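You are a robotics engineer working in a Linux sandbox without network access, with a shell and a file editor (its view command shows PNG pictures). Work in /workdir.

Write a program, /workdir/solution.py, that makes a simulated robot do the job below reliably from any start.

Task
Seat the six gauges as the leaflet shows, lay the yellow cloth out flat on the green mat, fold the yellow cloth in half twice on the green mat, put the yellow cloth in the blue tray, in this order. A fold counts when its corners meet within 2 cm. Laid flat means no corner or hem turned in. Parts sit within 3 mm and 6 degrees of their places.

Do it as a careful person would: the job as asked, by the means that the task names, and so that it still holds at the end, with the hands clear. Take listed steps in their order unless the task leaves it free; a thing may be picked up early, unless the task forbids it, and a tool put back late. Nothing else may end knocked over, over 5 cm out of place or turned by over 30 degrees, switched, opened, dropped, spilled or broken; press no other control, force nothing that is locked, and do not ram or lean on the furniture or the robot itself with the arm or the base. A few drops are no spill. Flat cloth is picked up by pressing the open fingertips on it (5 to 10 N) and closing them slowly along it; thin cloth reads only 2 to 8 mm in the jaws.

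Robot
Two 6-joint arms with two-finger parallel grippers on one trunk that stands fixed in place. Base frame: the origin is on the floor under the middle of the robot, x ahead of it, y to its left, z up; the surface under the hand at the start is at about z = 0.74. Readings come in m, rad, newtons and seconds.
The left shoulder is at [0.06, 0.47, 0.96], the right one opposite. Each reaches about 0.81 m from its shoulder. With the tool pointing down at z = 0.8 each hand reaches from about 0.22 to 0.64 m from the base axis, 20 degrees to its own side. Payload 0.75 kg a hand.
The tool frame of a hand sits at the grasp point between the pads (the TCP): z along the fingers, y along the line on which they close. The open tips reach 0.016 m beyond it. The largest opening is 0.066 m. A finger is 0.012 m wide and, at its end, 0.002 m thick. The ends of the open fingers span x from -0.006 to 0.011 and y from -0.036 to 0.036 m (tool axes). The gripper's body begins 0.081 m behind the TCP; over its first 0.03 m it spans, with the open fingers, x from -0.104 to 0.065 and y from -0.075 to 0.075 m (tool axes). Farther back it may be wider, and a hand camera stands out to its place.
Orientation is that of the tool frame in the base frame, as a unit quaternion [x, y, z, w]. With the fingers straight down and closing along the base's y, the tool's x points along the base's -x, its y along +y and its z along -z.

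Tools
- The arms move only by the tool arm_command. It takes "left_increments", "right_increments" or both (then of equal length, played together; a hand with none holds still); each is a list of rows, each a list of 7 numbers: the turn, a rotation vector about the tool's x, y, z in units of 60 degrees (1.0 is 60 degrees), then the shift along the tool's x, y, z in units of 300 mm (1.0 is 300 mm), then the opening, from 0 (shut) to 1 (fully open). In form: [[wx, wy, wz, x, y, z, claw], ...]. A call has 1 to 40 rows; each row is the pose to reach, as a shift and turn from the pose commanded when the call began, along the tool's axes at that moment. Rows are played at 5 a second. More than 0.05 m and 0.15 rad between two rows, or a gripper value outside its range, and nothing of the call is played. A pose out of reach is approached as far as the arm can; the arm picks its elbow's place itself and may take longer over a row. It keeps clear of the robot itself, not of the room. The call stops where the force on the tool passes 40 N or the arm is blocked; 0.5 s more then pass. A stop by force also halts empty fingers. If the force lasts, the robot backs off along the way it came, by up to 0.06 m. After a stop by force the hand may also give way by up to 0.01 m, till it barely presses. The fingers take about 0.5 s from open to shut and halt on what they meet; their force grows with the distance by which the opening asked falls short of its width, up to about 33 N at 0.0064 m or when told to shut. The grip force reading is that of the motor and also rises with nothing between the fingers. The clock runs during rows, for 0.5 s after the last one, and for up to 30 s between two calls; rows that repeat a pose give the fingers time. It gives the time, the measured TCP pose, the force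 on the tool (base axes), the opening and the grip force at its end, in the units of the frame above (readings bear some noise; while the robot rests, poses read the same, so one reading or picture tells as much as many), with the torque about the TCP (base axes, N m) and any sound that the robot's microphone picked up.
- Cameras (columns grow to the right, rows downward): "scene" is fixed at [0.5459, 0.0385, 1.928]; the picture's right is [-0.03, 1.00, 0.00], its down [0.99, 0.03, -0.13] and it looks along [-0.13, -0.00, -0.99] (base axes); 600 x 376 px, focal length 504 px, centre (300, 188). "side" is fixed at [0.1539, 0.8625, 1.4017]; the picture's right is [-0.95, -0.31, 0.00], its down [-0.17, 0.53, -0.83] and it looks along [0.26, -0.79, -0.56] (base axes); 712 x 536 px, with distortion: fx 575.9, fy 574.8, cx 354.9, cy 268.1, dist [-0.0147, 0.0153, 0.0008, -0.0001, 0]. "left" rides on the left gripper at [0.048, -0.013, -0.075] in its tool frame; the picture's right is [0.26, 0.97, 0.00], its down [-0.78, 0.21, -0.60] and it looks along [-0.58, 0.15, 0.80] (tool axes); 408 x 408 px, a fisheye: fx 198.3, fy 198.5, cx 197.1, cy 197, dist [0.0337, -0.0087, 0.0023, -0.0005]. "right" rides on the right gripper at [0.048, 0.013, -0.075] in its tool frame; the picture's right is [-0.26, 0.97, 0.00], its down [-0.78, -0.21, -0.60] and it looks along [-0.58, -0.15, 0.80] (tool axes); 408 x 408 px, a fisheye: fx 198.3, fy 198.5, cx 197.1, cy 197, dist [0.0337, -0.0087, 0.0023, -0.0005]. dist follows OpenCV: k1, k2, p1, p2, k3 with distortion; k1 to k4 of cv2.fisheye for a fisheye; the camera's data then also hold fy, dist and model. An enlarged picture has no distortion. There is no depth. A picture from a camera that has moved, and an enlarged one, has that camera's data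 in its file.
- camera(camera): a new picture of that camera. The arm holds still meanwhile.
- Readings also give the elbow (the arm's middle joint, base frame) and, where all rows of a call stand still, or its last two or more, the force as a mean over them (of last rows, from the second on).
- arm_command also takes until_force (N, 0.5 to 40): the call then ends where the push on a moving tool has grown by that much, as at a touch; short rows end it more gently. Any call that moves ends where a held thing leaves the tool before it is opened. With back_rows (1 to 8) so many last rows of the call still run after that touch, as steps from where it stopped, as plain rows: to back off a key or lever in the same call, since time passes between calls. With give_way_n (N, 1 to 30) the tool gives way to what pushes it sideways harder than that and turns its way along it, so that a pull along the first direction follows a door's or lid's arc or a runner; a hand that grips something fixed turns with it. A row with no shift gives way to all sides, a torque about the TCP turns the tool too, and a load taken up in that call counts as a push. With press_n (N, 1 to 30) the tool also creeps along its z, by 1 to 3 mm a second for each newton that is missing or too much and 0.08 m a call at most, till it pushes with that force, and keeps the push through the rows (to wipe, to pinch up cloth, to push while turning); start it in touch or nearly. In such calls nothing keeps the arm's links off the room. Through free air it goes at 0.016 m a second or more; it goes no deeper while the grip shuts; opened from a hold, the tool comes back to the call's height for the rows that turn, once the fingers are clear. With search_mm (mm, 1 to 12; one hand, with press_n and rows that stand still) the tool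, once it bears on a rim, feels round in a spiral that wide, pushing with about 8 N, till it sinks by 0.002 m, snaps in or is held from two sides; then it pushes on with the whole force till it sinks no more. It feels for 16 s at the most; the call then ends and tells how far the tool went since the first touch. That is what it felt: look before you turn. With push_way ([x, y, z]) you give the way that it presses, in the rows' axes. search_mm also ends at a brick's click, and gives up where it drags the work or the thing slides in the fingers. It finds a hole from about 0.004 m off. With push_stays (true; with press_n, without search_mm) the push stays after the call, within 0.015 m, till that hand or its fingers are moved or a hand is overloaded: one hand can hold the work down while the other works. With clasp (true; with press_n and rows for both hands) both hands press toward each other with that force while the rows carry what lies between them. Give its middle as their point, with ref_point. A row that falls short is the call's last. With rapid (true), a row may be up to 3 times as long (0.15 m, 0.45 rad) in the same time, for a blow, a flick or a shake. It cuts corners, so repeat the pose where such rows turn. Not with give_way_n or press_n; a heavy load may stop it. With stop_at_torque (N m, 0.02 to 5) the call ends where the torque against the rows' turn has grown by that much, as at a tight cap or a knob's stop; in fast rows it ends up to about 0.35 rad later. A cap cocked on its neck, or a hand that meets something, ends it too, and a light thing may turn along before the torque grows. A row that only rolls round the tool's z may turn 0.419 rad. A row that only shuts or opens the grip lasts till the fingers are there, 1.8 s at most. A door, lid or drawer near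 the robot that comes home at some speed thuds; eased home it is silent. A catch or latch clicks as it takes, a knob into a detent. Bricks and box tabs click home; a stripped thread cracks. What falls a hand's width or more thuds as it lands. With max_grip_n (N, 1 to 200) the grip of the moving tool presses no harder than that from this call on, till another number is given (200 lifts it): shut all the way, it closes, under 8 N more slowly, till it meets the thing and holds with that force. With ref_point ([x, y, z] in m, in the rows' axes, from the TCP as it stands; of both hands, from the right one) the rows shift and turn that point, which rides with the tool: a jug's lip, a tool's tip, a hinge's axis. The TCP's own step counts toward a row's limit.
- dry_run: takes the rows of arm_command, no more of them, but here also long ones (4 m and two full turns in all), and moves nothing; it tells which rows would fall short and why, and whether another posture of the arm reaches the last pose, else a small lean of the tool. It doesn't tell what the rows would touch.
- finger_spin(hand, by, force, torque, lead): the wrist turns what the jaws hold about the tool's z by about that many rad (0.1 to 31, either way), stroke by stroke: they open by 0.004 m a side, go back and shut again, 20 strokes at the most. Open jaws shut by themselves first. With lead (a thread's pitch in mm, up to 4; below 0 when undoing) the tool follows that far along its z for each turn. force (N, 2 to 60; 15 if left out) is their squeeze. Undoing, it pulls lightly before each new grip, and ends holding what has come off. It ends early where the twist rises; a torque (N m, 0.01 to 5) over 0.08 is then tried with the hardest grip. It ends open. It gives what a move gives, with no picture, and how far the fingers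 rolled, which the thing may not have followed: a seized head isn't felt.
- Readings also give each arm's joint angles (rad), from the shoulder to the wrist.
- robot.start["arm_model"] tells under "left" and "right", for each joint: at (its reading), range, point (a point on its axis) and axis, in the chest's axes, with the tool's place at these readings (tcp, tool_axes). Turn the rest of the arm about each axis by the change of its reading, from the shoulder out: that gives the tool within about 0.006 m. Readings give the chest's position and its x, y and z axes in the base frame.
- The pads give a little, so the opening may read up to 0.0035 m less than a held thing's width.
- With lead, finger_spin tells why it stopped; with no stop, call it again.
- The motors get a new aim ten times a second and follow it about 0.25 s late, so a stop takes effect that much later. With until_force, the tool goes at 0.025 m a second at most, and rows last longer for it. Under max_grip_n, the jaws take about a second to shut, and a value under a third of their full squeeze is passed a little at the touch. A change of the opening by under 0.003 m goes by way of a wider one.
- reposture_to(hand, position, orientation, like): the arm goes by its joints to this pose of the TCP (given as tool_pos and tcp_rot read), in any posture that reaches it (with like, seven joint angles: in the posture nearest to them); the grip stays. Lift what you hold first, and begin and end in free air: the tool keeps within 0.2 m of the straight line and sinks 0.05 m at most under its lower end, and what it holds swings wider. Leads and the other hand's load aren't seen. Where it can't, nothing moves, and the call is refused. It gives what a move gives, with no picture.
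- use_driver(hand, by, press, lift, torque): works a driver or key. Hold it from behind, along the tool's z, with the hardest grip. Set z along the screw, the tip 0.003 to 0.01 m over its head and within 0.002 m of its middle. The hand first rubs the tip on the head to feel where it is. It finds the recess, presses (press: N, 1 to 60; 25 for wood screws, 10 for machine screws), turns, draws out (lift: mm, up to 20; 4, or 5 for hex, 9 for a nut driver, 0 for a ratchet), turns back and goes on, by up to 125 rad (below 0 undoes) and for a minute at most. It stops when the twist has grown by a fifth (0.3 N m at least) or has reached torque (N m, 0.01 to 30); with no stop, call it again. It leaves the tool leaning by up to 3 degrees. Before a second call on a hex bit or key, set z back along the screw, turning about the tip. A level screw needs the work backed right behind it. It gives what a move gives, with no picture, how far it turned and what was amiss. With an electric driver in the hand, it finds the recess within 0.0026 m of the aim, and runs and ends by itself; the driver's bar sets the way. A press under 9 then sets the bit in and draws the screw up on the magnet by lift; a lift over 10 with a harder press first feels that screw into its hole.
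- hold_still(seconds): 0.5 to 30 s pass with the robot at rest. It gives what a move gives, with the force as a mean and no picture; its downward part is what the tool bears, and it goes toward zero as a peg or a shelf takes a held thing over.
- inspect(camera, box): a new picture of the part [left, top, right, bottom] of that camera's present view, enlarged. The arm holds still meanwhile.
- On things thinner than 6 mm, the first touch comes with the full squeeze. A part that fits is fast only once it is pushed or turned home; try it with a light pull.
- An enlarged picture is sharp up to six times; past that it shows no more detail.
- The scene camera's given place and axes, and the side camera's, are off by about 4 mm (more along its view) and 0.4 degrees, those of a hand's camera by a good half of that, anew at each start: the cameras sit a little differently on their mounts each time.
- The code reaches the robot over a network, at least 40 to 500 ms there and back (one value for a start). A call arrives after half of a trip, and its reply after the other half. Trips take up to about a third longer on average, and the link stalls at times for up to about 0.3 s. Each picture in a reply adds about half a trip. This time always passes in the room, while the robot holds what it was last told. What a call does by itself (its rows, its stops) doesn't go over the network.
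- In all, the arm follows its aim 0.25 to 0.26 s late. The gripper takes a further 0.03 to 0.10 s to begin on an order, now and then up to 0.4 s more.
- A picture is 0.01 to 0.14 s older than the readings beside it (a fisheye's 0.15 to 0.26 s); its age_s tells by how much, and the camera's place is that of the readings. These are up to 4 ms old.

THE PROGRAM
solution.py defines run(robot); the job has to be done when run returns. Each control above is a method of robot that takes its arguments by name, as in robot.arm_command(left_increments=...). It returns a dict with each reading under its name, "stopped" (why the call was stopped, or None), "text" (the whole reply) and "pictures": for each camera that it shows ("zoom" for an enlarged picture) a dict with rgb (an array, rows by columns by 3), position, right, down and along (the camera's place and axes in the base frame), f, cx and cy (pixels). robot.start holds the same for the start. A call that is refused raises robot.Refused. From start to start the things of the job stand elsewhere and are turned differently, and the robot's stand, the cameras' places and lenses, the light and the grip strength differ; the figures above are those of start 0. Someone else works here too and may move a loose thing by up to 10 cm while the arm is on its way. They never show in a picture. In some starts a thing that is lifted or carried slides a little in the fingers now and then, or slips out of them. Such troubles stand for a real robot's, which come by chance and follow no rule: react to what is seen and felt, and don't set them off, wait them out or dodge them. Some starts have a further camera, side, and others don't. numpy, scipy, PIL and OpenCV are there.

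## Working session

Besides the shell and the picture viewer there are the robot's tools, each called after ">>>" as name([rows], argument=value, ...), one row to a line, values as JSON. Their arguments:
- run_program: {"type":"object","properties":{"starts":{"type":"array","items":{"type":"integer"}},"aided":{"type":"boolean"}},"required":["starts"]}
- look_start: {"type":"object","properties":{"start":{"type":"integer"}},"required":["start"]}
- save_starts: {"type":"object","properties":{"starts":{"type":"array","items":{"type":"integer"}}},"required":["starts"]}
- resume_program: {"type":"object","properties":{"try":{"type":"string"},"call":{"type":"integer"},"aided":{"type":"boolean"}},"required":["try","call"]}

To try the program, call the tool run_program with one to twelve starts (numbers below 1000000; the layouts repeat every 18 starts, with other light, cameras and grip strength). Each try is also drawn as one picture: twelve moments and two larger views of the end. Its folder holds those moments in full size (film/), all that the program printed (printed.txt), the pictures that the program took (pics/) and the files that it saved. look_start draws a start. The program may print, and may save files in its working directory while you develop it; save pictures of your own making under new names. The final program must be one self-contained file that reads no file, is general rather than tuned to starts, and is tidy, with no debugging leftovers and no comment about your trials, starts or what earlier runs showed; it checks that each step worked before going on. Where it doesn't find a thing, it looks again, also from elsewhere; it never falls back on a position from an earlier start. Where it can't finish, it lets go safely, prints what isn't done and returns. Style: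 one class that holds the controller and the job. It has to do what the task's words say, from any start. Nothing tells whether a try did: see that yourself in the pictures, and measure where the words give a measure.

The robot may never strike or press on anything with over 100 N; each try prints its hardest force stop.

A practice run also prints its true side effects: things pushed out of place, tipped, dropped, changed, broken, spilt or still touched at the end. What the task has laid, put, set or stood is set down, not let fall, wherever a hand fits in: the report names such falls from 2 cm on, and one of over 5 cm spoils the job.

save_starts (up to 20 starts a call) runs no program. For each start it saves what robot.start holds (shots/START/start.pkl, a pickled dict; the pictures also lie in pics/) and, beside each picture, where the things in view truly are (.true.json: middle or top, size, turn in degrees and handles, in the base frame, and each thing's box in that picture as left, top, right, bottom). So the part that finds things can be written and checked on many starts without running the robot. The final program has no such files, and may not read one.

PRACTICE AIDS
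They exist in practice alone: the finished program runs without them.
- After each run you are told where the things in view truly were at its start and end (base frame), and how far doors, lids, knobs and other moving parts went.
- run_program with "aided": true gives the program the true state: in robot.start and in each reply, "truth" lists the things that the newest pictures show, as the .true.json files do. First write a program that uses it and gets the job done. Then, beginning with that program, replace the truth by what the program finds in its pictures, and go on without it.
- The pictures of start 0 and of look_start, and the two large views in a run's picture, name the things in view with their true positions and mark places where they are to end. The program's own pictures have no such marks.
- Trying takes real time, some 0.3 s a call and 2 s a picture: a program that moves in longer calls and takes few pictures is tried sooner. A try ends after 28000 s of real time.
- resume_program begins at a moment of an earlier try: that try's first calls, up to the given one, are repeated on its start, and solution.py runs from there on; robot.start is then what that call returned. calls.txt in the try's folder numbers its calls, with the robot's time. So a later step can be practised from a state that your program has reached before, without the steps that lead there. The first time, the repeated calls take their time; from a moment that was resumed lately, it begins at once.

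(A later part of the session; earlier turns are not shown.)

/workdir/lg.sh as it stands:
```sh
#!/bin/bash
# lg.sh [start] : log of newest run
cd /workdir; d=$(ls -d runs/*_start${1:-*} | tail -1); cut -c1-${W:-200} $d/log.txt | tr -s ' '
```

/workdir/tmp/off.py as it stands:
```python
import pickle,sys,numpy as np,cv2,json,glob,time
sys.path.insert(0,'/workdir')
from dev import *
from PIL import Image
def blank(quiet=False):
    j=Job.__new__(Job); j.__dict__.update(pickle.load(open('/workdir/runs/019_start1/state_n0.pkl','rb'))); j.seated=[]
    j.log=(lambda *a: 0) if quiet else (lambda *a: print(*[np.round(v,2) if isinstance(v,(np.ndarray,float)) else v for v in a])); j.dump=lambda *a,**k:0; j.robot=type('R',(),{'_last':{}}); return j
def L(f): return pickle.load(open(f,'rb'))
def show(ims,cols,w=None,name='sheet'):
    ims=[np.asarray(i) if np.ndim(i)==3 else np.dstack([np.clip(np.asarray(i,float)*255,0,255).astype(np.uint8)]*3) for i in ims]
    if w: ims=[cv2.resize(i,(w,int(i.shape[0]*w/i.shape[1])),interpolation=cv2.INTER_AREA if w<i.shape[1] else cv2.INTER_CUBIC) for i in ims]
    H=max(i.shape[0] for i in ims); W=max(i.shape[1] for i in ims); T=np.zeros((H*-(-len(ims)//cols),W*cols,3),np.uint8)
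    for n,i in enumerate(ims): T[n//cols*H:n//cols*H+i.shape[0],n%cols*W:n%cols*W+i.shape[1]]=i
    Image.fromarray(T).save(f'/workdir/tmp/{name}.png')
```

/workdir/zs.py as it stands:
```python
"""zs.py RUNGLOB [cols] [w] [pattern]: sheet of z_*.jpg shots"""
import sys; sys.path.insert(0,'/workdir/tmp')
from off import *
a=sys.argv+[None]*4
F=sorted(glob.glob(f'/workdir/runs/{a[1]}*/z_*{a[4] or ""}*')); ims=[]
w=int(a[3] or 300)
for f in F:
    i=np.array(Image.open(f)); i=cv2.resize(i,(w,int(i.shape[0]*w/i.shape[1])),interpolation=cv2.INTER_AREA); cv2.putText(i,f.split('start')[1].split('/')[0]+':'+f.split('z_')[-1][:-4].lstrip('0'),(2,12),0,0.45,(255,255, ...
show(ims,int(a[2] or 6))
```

>>> resume_program(try="031_start3", call=29, aided=true)

```text
start 3: the program ran to its end; ended at 53 s after 15 calls; force stops 0; side effects: gauge cloth is still touched; picture: runs/032_start3/film.png
truly, at the start (base frame, m): green plug gauge middle [0.359, 0.158, 0.778], turned 139.0 degrees; orange plug gauge middle [0.404, 0.238, 0.778], turned 56.0 degrees; blue plug gauge middle [0.359, 0.373, 0.778], turned 77.0 degrees; black plug gauge middle [0.493, 0.293, 0.778], turned -75.0 degrees; small ring gauge middle [0.341, 0.296, 0.748], turned 77.0 degrees; large ring gauge middle [0.483, 0.192, 0.75], turned -93.0 degrees; yellow cloth middle [0.414, -0.431, 0.757], its own corners [[0.323, -0.428, 0.741], [0.39, -0.515, 0.742], [0.428, -0.516, 0.77], [0.453, -0.299, 0.742]], 28% lying open; green mat top [0.511, -0.08, 0.743], turned 90.0 degrees; cloth tray top [0.636, -0.415, 0.744], turned -90.0 degrees; blue tray middle [0.636, -0.415, 0.755], turned -90.0 degrees; gauge stand middle [0.586, 0.255, 0.762], turned -90.0 degrees
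truly, at the end (base frame, m): green plug gauge middle [0.359, 0.158, 0.778], turned 139.0 degrees; orange plug gauge middle [0.404, 0.238, 0.778], turned 56.0 degrees; blue plug gauge middle [0.359, 0.373, 0.778], turned 77.0 degrees; black plug gauge middle [0.493, 0.293, 0.778], turned -75.0 degrees; small ring gauge middle [0.341, 0.296, 0.748], turned 77.0 degrees; large ring gauge middle [0.483, 0.192, 0.75], turned -93.0 degrees; yellow cloth middle [0.455, -0.015, 1.085], its own corners [[0.48, 0.051, 1.04], [0.44, -0.072, 0.9], [0.534, -0.057, 1.009], [0.449, -0.025, 1.282]], 13% lying open; green mat top [0.511, -0.08, 0.743], turned 90.0 degrees; cloth tray top [0.636, -0.415, 0.744], turned -90.0 degrees
```

```bash
cd /workdir && head -3 runs/031_start3/calls.txt; wc -l runs/031_start3/calls.txt; W=150 ./lg.sh | tail -14; python3 zs.py 032 4 360
```

```text
1 2.9 s arm_command
2 2.9 s camera
3 3.2 s inspect
117 runs/031_start3/calls.txt
[c0 t44 w0] go
[c3 t45 w4] mv 4 r:[0.455,0.036,1.185] e[3.1,4.6,-7.9] F[-2,-1,-10] w2.2 g24.0
[c4 t45 w5] p0 1.181 0.0659 0.0022
[c5 t47 w6] mv 4 r:[0.457,0.022,1.206] e[5.1,5.1,-6.0] F[-3,0,-11] w2.2 g23.6
[c6 t47 w7] p1 1.203 0.0659 0.0022
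[c7 t48 w9] mv 4 r:[0.456,0.006,1.227] e[3.8,4.2,-5.3] F[-3,0,-11] w2.2 g23.5
[c8 t48 w10] p2 1.224 0.0659 0.0022
[c9 t50 w11] mv 4 r:[0.457,-0.009,1.245] e[4.8,4.9,-7.4] F[-1,0,-11] w2.2 g23.8
[c10 t50 w12] p3 1.242 0.0659 0.0022
[c11 t51 w14] mv 4 r:[0.458,-0.024,1.265] e[6.2,4.4,-7.1] F[-2,0,-11] w2.2 g23.8
[c12 t51 w15] p4 1.263 0.0659 0.0022
[c13 t53 w16] mv 4 r:[0.458,-0.039,1.286] e[6.2,4.2,-6.1] F[-2,1,-12] w2.2 g24.4
[c14 t53 w17] p5 1.284 0.0659 0.0022
```

>>> resume_program(try="031_start3", call=116, aided=true)

```text
start 3: the program ran to its end; ended at 207 s after 15 calls; force stops 0; side effects: gauge cloth is still touched; picture: runs/033_start3/film.png
truly, at the start (base frame, m): green plug gauge middle [0.359, 0.158, 0.778], turned 139.0 degrees; orange plug gauge middle [0.404, 0.238, 0.778], turned 56.0 degrees; blue plug gauge middle [0.359, 0.373, 0.778], turned 77.0 degrees; black plug gauge middle [0.493, 0.293, 0.778], turned -75.0 degrees; small ring gauge middle [0.341, 0.296, 0.748], turned 77.0 degrees; large ring gauge middle [0.483, 0.192, 0.75], turned -93.0 degrees; yellow cloth middle [0.414, -0.431, 0.757], its own corners [[0.323, -0.428, 0.741], [0.39, -0.515, 0.742], [0.428, -0.516, 0.77], [0.453, -0.299, 0.742]], 28% lying open; green mat top [0.511, -0.08, 0.743], turned 90.0 degrees; cloth tray top [0.636, -0.415, 0.744], turned -90.0 degrees; blue tray middle [0.636, -0.415, 0.755], turned -90.0 degrees; gauge stand middle [0.586, 0.255, 0.762], turned -90.0 degrees
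truly, at the end (base frame, m): green plug gauge middle [0.359, 0.158, 0.778], turned 139.0 degrees; orange plug gauge middle [0.404, 0.238, 0.778], turned 56.0 degrees; blue plug gauge middle [0.359, 0.373, 0.778], turned 77.0 degrees; black plug gauge middle [0.493, 0.293, 0.778], turned -75.0 degrees; small ring gauge middle [0.341, 0.296, 0.748], turned 77.0 degrees; large ring gauge middle [0.483, 0.192, 0.75], turned -93.0 degrees; yellow cloth middle [0.432, -0.211, 0.858], its own corners [[0.414, -0.185, 0.828], [0.396, -0.048, 0.767], [0.427, -0.305, 0.752], [0.466, -0.379, 1.023]], 24% lying open; green mat top [0.511, -0.08, 0.743], turned 90.0 degrees; cloth tray top [0.636, -0.415, 0.744], turned -90.0 degrees; blue tray middle [0.636, -0.415, 0.755], turned -90.0 degrees; gauge stand middle [0.586, 0.255, 0.762], turned -90.0 degrees; leaflet middle [0.858, -0.043, 0.873], turned -89.0 degrees
```

```bash
cd /workdir && W=150 ./lg.sh | tail -14; python3 zs.py 033 4 360
```

```text
[c0 t198 w0] go
[c3 t200 w6] mv 4 r:[0.493,-0.301,0.941] e[1.1,-1.2,8.5] F[-2,3,-12] w33.1 g1.5
[c4 t200 w7] p0 0.931 0.0392 0.0331
[c5 t201 w10] mv 4 r:[0.492,-0.314,0.959] e[-0.3,1.3,6.8] F[-3,6,-14] w33.5 g2.7
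[c6 t201 w10] p1 0.95 0.0392 0.0335
[c7 t203 w12] mv 4 r:[0.49,-0.327,0.976] e[-1.7,3.4,3.4] F[-1,9,-17] w33.8 g3.1
[c8 t203 w13] p2 0.966 0.0392 0.0338
[c9 t204 w15] mv 4 r:[0.492,-0.346,0.998] e[0.4,-1.1,5.9] F[-2,6,-14] w33.1 g1.9
[c10 t204 w16] p3 0.989 0.0389 0.0331
[c11 t206 w18] mv 4 r:[0.492,-0.362,1.021] e[0.2,-1.6,8.1] F[1,4,-12] w33.1 g0.9
[c12 t206 w19] p4 1.011 0.0392 0.0331
[c13 t207 w21] mv 4 r:[0.491,-0.373,1.035] e[-0.7,1.8,2.8] F[-2,6,-18] w33.5 g2.4
[c14 t207 w21] p5 1.026 0.0396 0.0335
```

View /workdir/tmp/sheet.png

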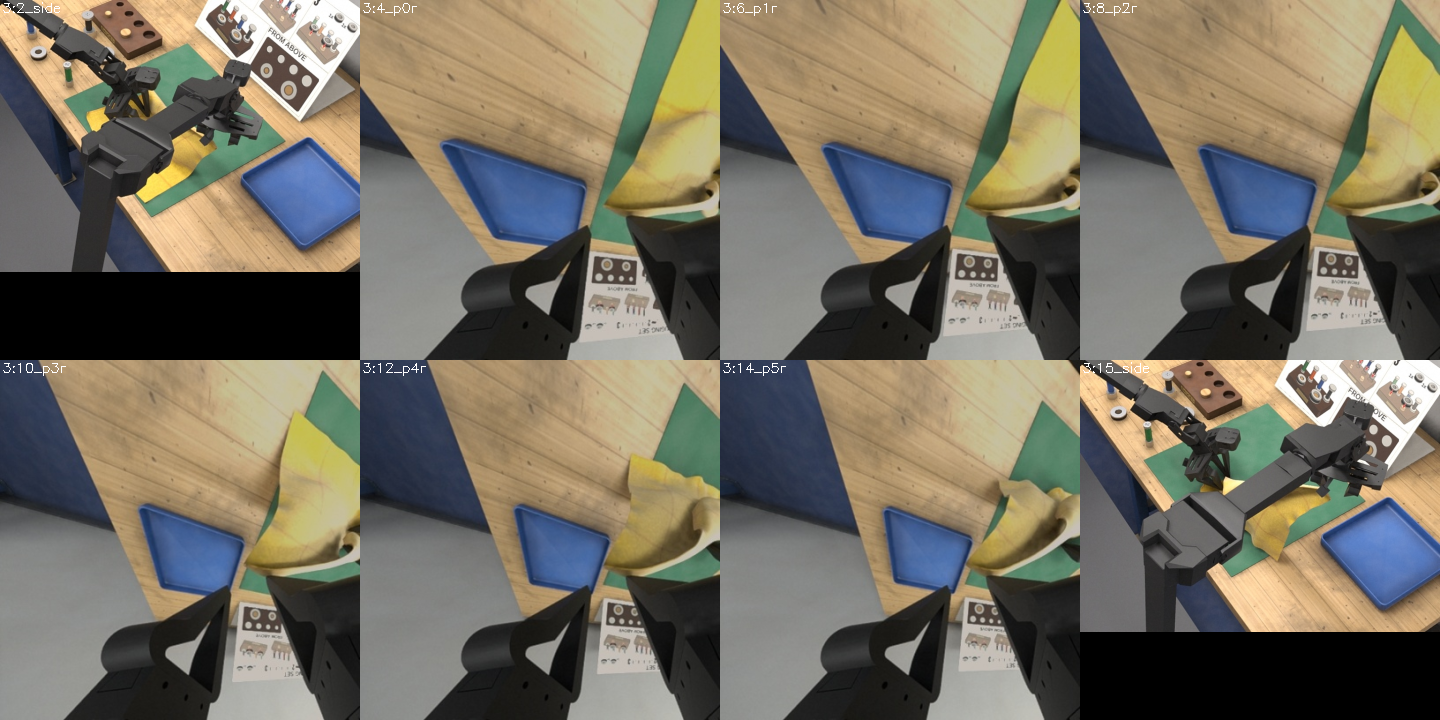

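```bash
cd /workdir && grep " mv\|PINCH" runs/029_start7/log.txt | awk -F'[c ]' '$2>=88 && $2<=108' | sed 's/e\[[^]]*\]//g; s/{.*//' | cut -c1-150; grep -h "PINCH" runs/029_start*/log.txt | awk '{printf "%.1f/%.0f ", $6*1000,$7}' | fold -w 200
```

```text
[c88 t194 w301] mv 4 l:[0.36,0.068,0.763]  F[1,-3,5] w59.8 g0.0
[c89 t195 w302] mv 5 l:[0.361,0.068,0.76]  F[-2,2,17] w59.8 g0.2 
[c90 t202 w311] mv 3 l:[0.36,0.067,0.76]  F[-7,7,13] w2.5 g5.5
[c91 t204 w314] mv 4 l:[0.36,0.068,0.78]  F[1,-1,-9] w2.2 g4.1
[c91 t204 w314] PINCH left 0.0022 4.1
[c93 t208 w321] mv 14 r:[0.331,-0.216,0.796]  F[2,4,6] w50.5 g0.0
[c95 t210 w327] mv 4 r:[0.33,-0.217,0.765]  F[3,3,5] w50.5 g0.1
[c96 t212 w330] mv 5 r:[0.33,-0.216,0.761]  F[-3,-3,17] w49.6 g0.1 
[c97 t214 w332] mv 3 r:[0.33,-0.212,0.761]  F[0,2,12] w0.0 g25.5
[c98 t216 w334] mv 4 r:[0.328,-0.217,0.781]  F[0,1,-10] w0.0 g26.0
[c98 t216 w334] PINCH right 0 26
[c99 t217 w336] mv 2 r:[0.332,-0.214,0.788]  F[-3,-3,-11] w59.8 g0.1
[c101 t219 w340] mv 4 r:[0.337,-0.21,0.772]  F[-6,-7,6] w59.8 g0.1
[c102 t221 w342] mv 5 r:[0.339,-0.21,0.761]  F[-9,-9,15] w59.2 g0.0 
[c103 t228 w350] mv 3 r:[0.34,-0.204,0.761]  F[-4,-2,9] w2.5 g8.9
[c104 t229 w353] mv 4 r:[0.34,-0.206,0.784]  F[0,2,-10] w2.5 g8.9
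[c104 t229 w353] PINCH right 0.0025 8.9
[c106 t233 w359] mv 13 l:[0.359,0.047,1.086]  F[0,1,-7] w1.9 g4.0 r:[0.368,-0.206,1.083]  F[-15,-12,-12] w2.5 g8.3
[c107 t235 w361] mv 2 l:[0.359,0.053,1.086]  F[12,-19,8] w1.9 g4.3 r:[0.368,-0.213,1.083]  F[16,14,10] w2.5 g9.1
[c108 t236 w362] mv 2 l:[0.357,0.057,1.085]  F[12,-20,5] w2.8 g6.5 r:[0.367,-0.216,1.082]  F[16,17,10] w2.5 g9.1
2.9/33 2.1/33 1.9/10 2.2/34 2.2/14 1.8/33 2.2/13 0.0/26 2.5/8 2.2/18 0.0/23 0.0/26 2.2/33 0.0/25 1.6/34 2.5/33 2.2/33 1.8/29 2.2/6 2.2/33 1.6/33 3.3/7 2.2/20 1.3/27 1.6/33 0.0/24 2.1/33 3.2/10 0.0/23 
0.0/26 1.9/33 0.3/33 9.7/32 1.1/33 0.0/26 0.0/26 7.9/28 0.0/23 0.0/25 9.5/17 1.9/20 1.5/20 1.9/17 2.7/4 2.3/20 2.3/19 3.4/2 0.0/16 2.7/5 2.3/19 0.8/20 2.3/20 2.7/5 2.3/19 1.9/15 9.9/19 0.0/14 0.0/14 2
.8/17 2.1/21 2.8/9 2.3/21 2.1/6 1.4/21 2.1/3 0.0/17 0.5/0 1.8/21 2.8/14 3.0/21 2.3/21 1.8/21 2.3/21 1.8/20 1.8/16 3.0/34 2.3/27 2.0/33 2.2/24 0.0/23 2.2/14 1.1/29 2.2/28 2.5/25 4.6/18 2.4/28 1.7/28 0.
0/20 0.0/22 0.0/22 0.0/22 0.0/22 0.0/22 0.0/20 0.0/22 0.0/22 0.0/22 0.0/22 0.0/22 0.0/22 1.9/5 1.6/27 2.2/33 1.6/33 2.4/33 1.6/33 0.8/33 1.9/10 1.1/33 1.4/23 1.6/33 1.9/23 0.0/25 2.4/7 0.0/25 0.0/23 1
.6/33 3.2/7 3.4/32 2.2/33 2.8/33 1.9/33 1.5/20 2.2/4 0.0/26 2.5/9 2.8/24 3.1/26 2.8/33 5.0/6 0.0/26 2.5/33 2.5/33 1.5/21 4.6/31 2.2/31 3.4/31 0.0/24 0.0/24 0.0/24 0.0/24 0.0/23 0.0/24 0.0/23 0.0/22 0.
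0/22 0.0/25 0.0/24 0.0/22 
```

```bash
cd /workdir && for s in 0 1 5 11 12; do echo "== $s"; grep -h "CLOTH\|LAY\|TWO\|PINCH\|TROU" runs/029_start$s/log.txt | awk '/CLOTH/{printf " => %s %s %s\n",$1,$8,$9} /TWO/{$1=$2=$3=$4=$5=$6=$7="";printf "%s",$0} /PINCH/{printf " %.1f",$6*1000} /LAY/{printf " z%s y%.0f,%.0f",$12,$13,$14} /TROU/{printf " TR"}' | tr -s ' ' | tail -n +3| cut -c1-170; done; python3 -c "
import sys; sys.path.insert(0,'tmp')
from off import *
show([L(f'runs/029_start{s}/d_{n:04d}_cloth.pkl')['cloth']['image'] for s,n in ((0,83),(0,112),(12,95),(5,130),(11,120),(1,90),(1,155),(5,113))],4,420)"
```

```text
== 0
 d 0.2866 turned 8.039 [-44, 88] any 0.011 0.012 0.05 any 0.011 0.012 0.05 2.1 1.9 z0.757 y-16,68 => [c60 0.75 0.774
 d 0.2913 turned 17.97 [-43, -78] any 0.011 0.012 0.05 any 0.011 0.012 0.05 2.2 2.2 z0.765 y1,62 => [c83 0.98 0.761
 d 0.2952 turned -4.106 [-27, 47] e 0.003 0.004 0.04 e 0.012 0.009 0.06 TR => [c94 0.98 0.762
 d 0.2806 turned -4.608 [-46, 47] e 0.003 0.014 0.05 e 0.007 0.009 0.04 1.8 TR => [c112 0.98 0.762
 d 0.2747 turned -5.489 [0, 46] e 0.003 0.009 0.06 e 0.012 0.009 0.04 2.2 0.0 2.5 z0.765 y61,3 => [c147 0.87 0.762
 d 0.293 turned 7.239 [-47, 46] e 0.012 0.004 0.05 e 0.003 0.004 0.04 2.2 0.0 0.0 => [c171 0.86 0.762
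 d 0.2831 turned 2.148 [-2, 43] e 0.003 0.004 0.04 e 0.007 0.009 0.06 2.2 0.0 1.6 TR => [c202 0.28 0.802
 d 0.1836 turned -53.08 [-55, 6] any 0.011 0.012 0.05 any 0.011 0.012 0.05 2.5 2.2 z0.749 y110,41 => [c227 0.7 0.779
== 1
 d 0.2291 turned -0.02641 [-47, 48] any 0.011 0.012 0.05 any 0.011 0.012 0.05 2.2 2.2 z0.765 y25,-20 => [c59 0.87 0.773
 d 0.2967 turned -0.7307 [89, 45] x 0.003 0.009 0.04 e 0.012 0.014 0.06 1.6 3.3 z0.757 y-48,3 => [c90 0.93 0.78
 d 0.2907 turned 8.979 [-44, 46] e 0.012 0.014 0.05 e 0.007 0.014 0.05 2.2 1.3 z0.749 y-2,6 => [c120 0.9 0.782
 d 0.2949 turned -10.3 [-46, 44] e 0.007 0.014 0.05 e 0.003 0.004 0.05 1.6 0.0 2.1 z0.757 y-0,5 => [c155 0.86 0.771
 d 0.2967 turned 2.529 [-44, 43] e 0.012 0.014 0.06 e 0.003 0.009 0.06 3.2 0.0 0.0 => [c179 0.84 0.771
 d 0.282 turned -2.339 [-47, 43] e 0.007 0.004 0.04 e 0.012 0.014 0.04 1.9 0.3 9.7 z0.765 y-4,-7 => [c215 0.83 0.766
 d 0.2975 turned 0.6273 [88, 47] x 0.007 0.004 0.05 e 0.003 0.004 0.05 1.1 0.0 0.0 => [c239 0.84 0.765
 d 0.2898 turned 0.8916 [-46, -89] e 0.012 0.009 0.05 x 0.012 0.004 0.05 7.9 0.0 0.0 => [c263 0.82 0.766
== 5
 d 0.2272 turned 18.68 [-46, 1] any 0.011 0.012 0.05 any 0.011 0.012 0.05 1.6 2.2 z0.757 y20,3 => [c61 0.78 0.77
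 d 0.2862 turned 14.75 [-43, 45] any 0.011 0.012 0.05 any 0.011 0.012 0.05 1.6 2.4 z0.757 y-7,10 => [c85 0.87 0.77
 d 0.2939 turned 10.97 [89, 88] x 0.007 0.014 0.05 x 0.003 0.004 0.04 1.6 0.8 1.9 z0.765 y-51,41 => [c123 0.87 0.773
 d 0.2901 turned 10.52 [-45, 44] e 0.003 0.014 0.05 e 0.007 0.004 0.05 1.1 1.4 z0.757 y-8,5 => [c155 0.9 0.764
 d 0.2964 turned -5.462 [62, 45] x 0.003 0.014 0.04 e 0.012 0.014 0.05 1.6 1.9 z0.749 y-70,2 => [c186 0.99 0.752
 d 0.2936 turned 9.934 [-44, 43] e 0.003 0.014 0.06 e 0.003 0.014 0.04 0.0 2.4 0.0 0.0 => [c217 0.94 0.767
 d 0.265 turned 5.283 [-46, 43] e 0.003 0.004 0.04 e 0.003 0.004 0.04 TR => [c229 0.94 0.765
 d 0.2665 turned 5.329 [-47, 43] e 0.007 0.004 0.04 e 0.007 0.014 0.06 1.6 3.2 z0.749 y1,-6 => [c258 0.89 0.767
== 11
 d 0.3009 turned 7.272 [-2, 87] any 0.011 0.012 0.05 any 0.011 0.012 0.05 1.9 1.5 z0.765 y-109,66 => [c64 0.41 0.774
 d 0.285 turned 41.96 [85, -44] any 0.011 0.012 0.05 any 0.011 0.012 0.05 1.9 2.7 z0.749 y-49,-44 => [c90 0.89 0.774
 d 0.2977 turned 1.073 [88, -66] x 0.007 0.014 0.04 x 0.007 0.014 0.06 2.3 2.3 z0.765 y-51,70 => [c124 0.97 0.759
 d 0.2791 turned -0.1163 [-2, 44] x 0.012 0.009 0.04 e 0.003 0.009 0.04 3.4 0.0 2.7 z0.749 y-114,-3 => [c159 0.79 0.771
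 d 0.2974 turned 2.435 [-46, 47] any 0.011 0.012 0.05 any 0.011 0.012 0.05 2.3 0.8 TR => [c183 0.79 0.777
 d 0.2845 turned 0.6297 [-46, 44] any 0.011 0.012 0.05 any 0.011 0.012 0.05 2.3 2.7 TR => [c204 0.27 0.8
 d 0.1835 turned 56.89 [1, 45] any 0.011 0.012 0.05 any 0.011 0.012 0.05 2.3 1.9 TR => [c230 0.29 0.82
 d 0.2325 turned -11.62 [-45, 44] any 0.011 0.012 0.05 any 0.011 0.012 0.05 9.9 0.0 0.0 => [c253 0.31 0.802
== 12
 d 0.1713 turned -16.2 [-47, -2] any 0.011 0.012 0.05 any 0.011 0.012 0.05 2.1 2.8 z0.757 y-23,108 => [c67 0.62 0.786
 d 0.2294 turned 15.12 [-46, 47] any 0.011 0.012 0.05 any 0.011 0.012 0.05 2.3 2.1 z0.757 y-5,-2 => [c95 0.97 0.769
 d 0.2904 turned -4.805 [-88, 89] x 0.012 0.004 0.04 x 0.003 0.014 0.05 1.4 2.1 TR => [c118 0.2 0.817
 d 0.1616 turned 23.07 [-2, -21] any 0.011 0.012 0.05 any 0.011 0.012 0.05 0.0 0.5 => [c135 0.22 0.806
 d 0.2199 turned 27.16 [33, 45] any 0.011 0.012 0.05 any 0.011 0.012 0.05 1.8 2.8 z0.757 y26,18 => [c167 0.51 0.766
 d 0.2093 turned -38.1 [-46, -84] any 0.011 0.012 0.05 any 0.011 0.012 0.05 3.0 2.3 z0.757 y-4,35 TR => [c197 0.67 0.77
 d 0.2644 turned 77.3 [-42, 32] any 0.011 0.012 0.05 any 0.011 0.012 0.05 1.8 2.3 z0.765 y-176,-15 => [c222 0.76 0.775
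 d 0.2855 turned 4.429 [-46, 47] any 0.011 0.012 0.05 any 0.011 0.012 0.05 1.8 1.8 z0.757 y-4,28 => [c246 0.91 0.766Traceback (most recent call last):
  File "<string>", line 4, in <module>
    show([L(f'runs/029_start{s}/d_{n:04d}_cloth.pkl')['cloth']['image'] for s,n in ((0,83),(0,112),(12,95),(5,130),(11,120),(1,90),(1,155),(5,113))],4,420)
          ~^^^^^^^^^^^^^^^^^^^^^^^^^^^^^^^^^^^^^^^^^^
  File "/workdir/tmp/off.py", line 8, in L
    def L(f): return pickle.load(open(f,'rb'))
                                 ~~~~^^^^^^^^
FileNotFoundError: [Errno 2] No such file or directory: 'runs/029_start5/d_0130_cloth.pkl'
```

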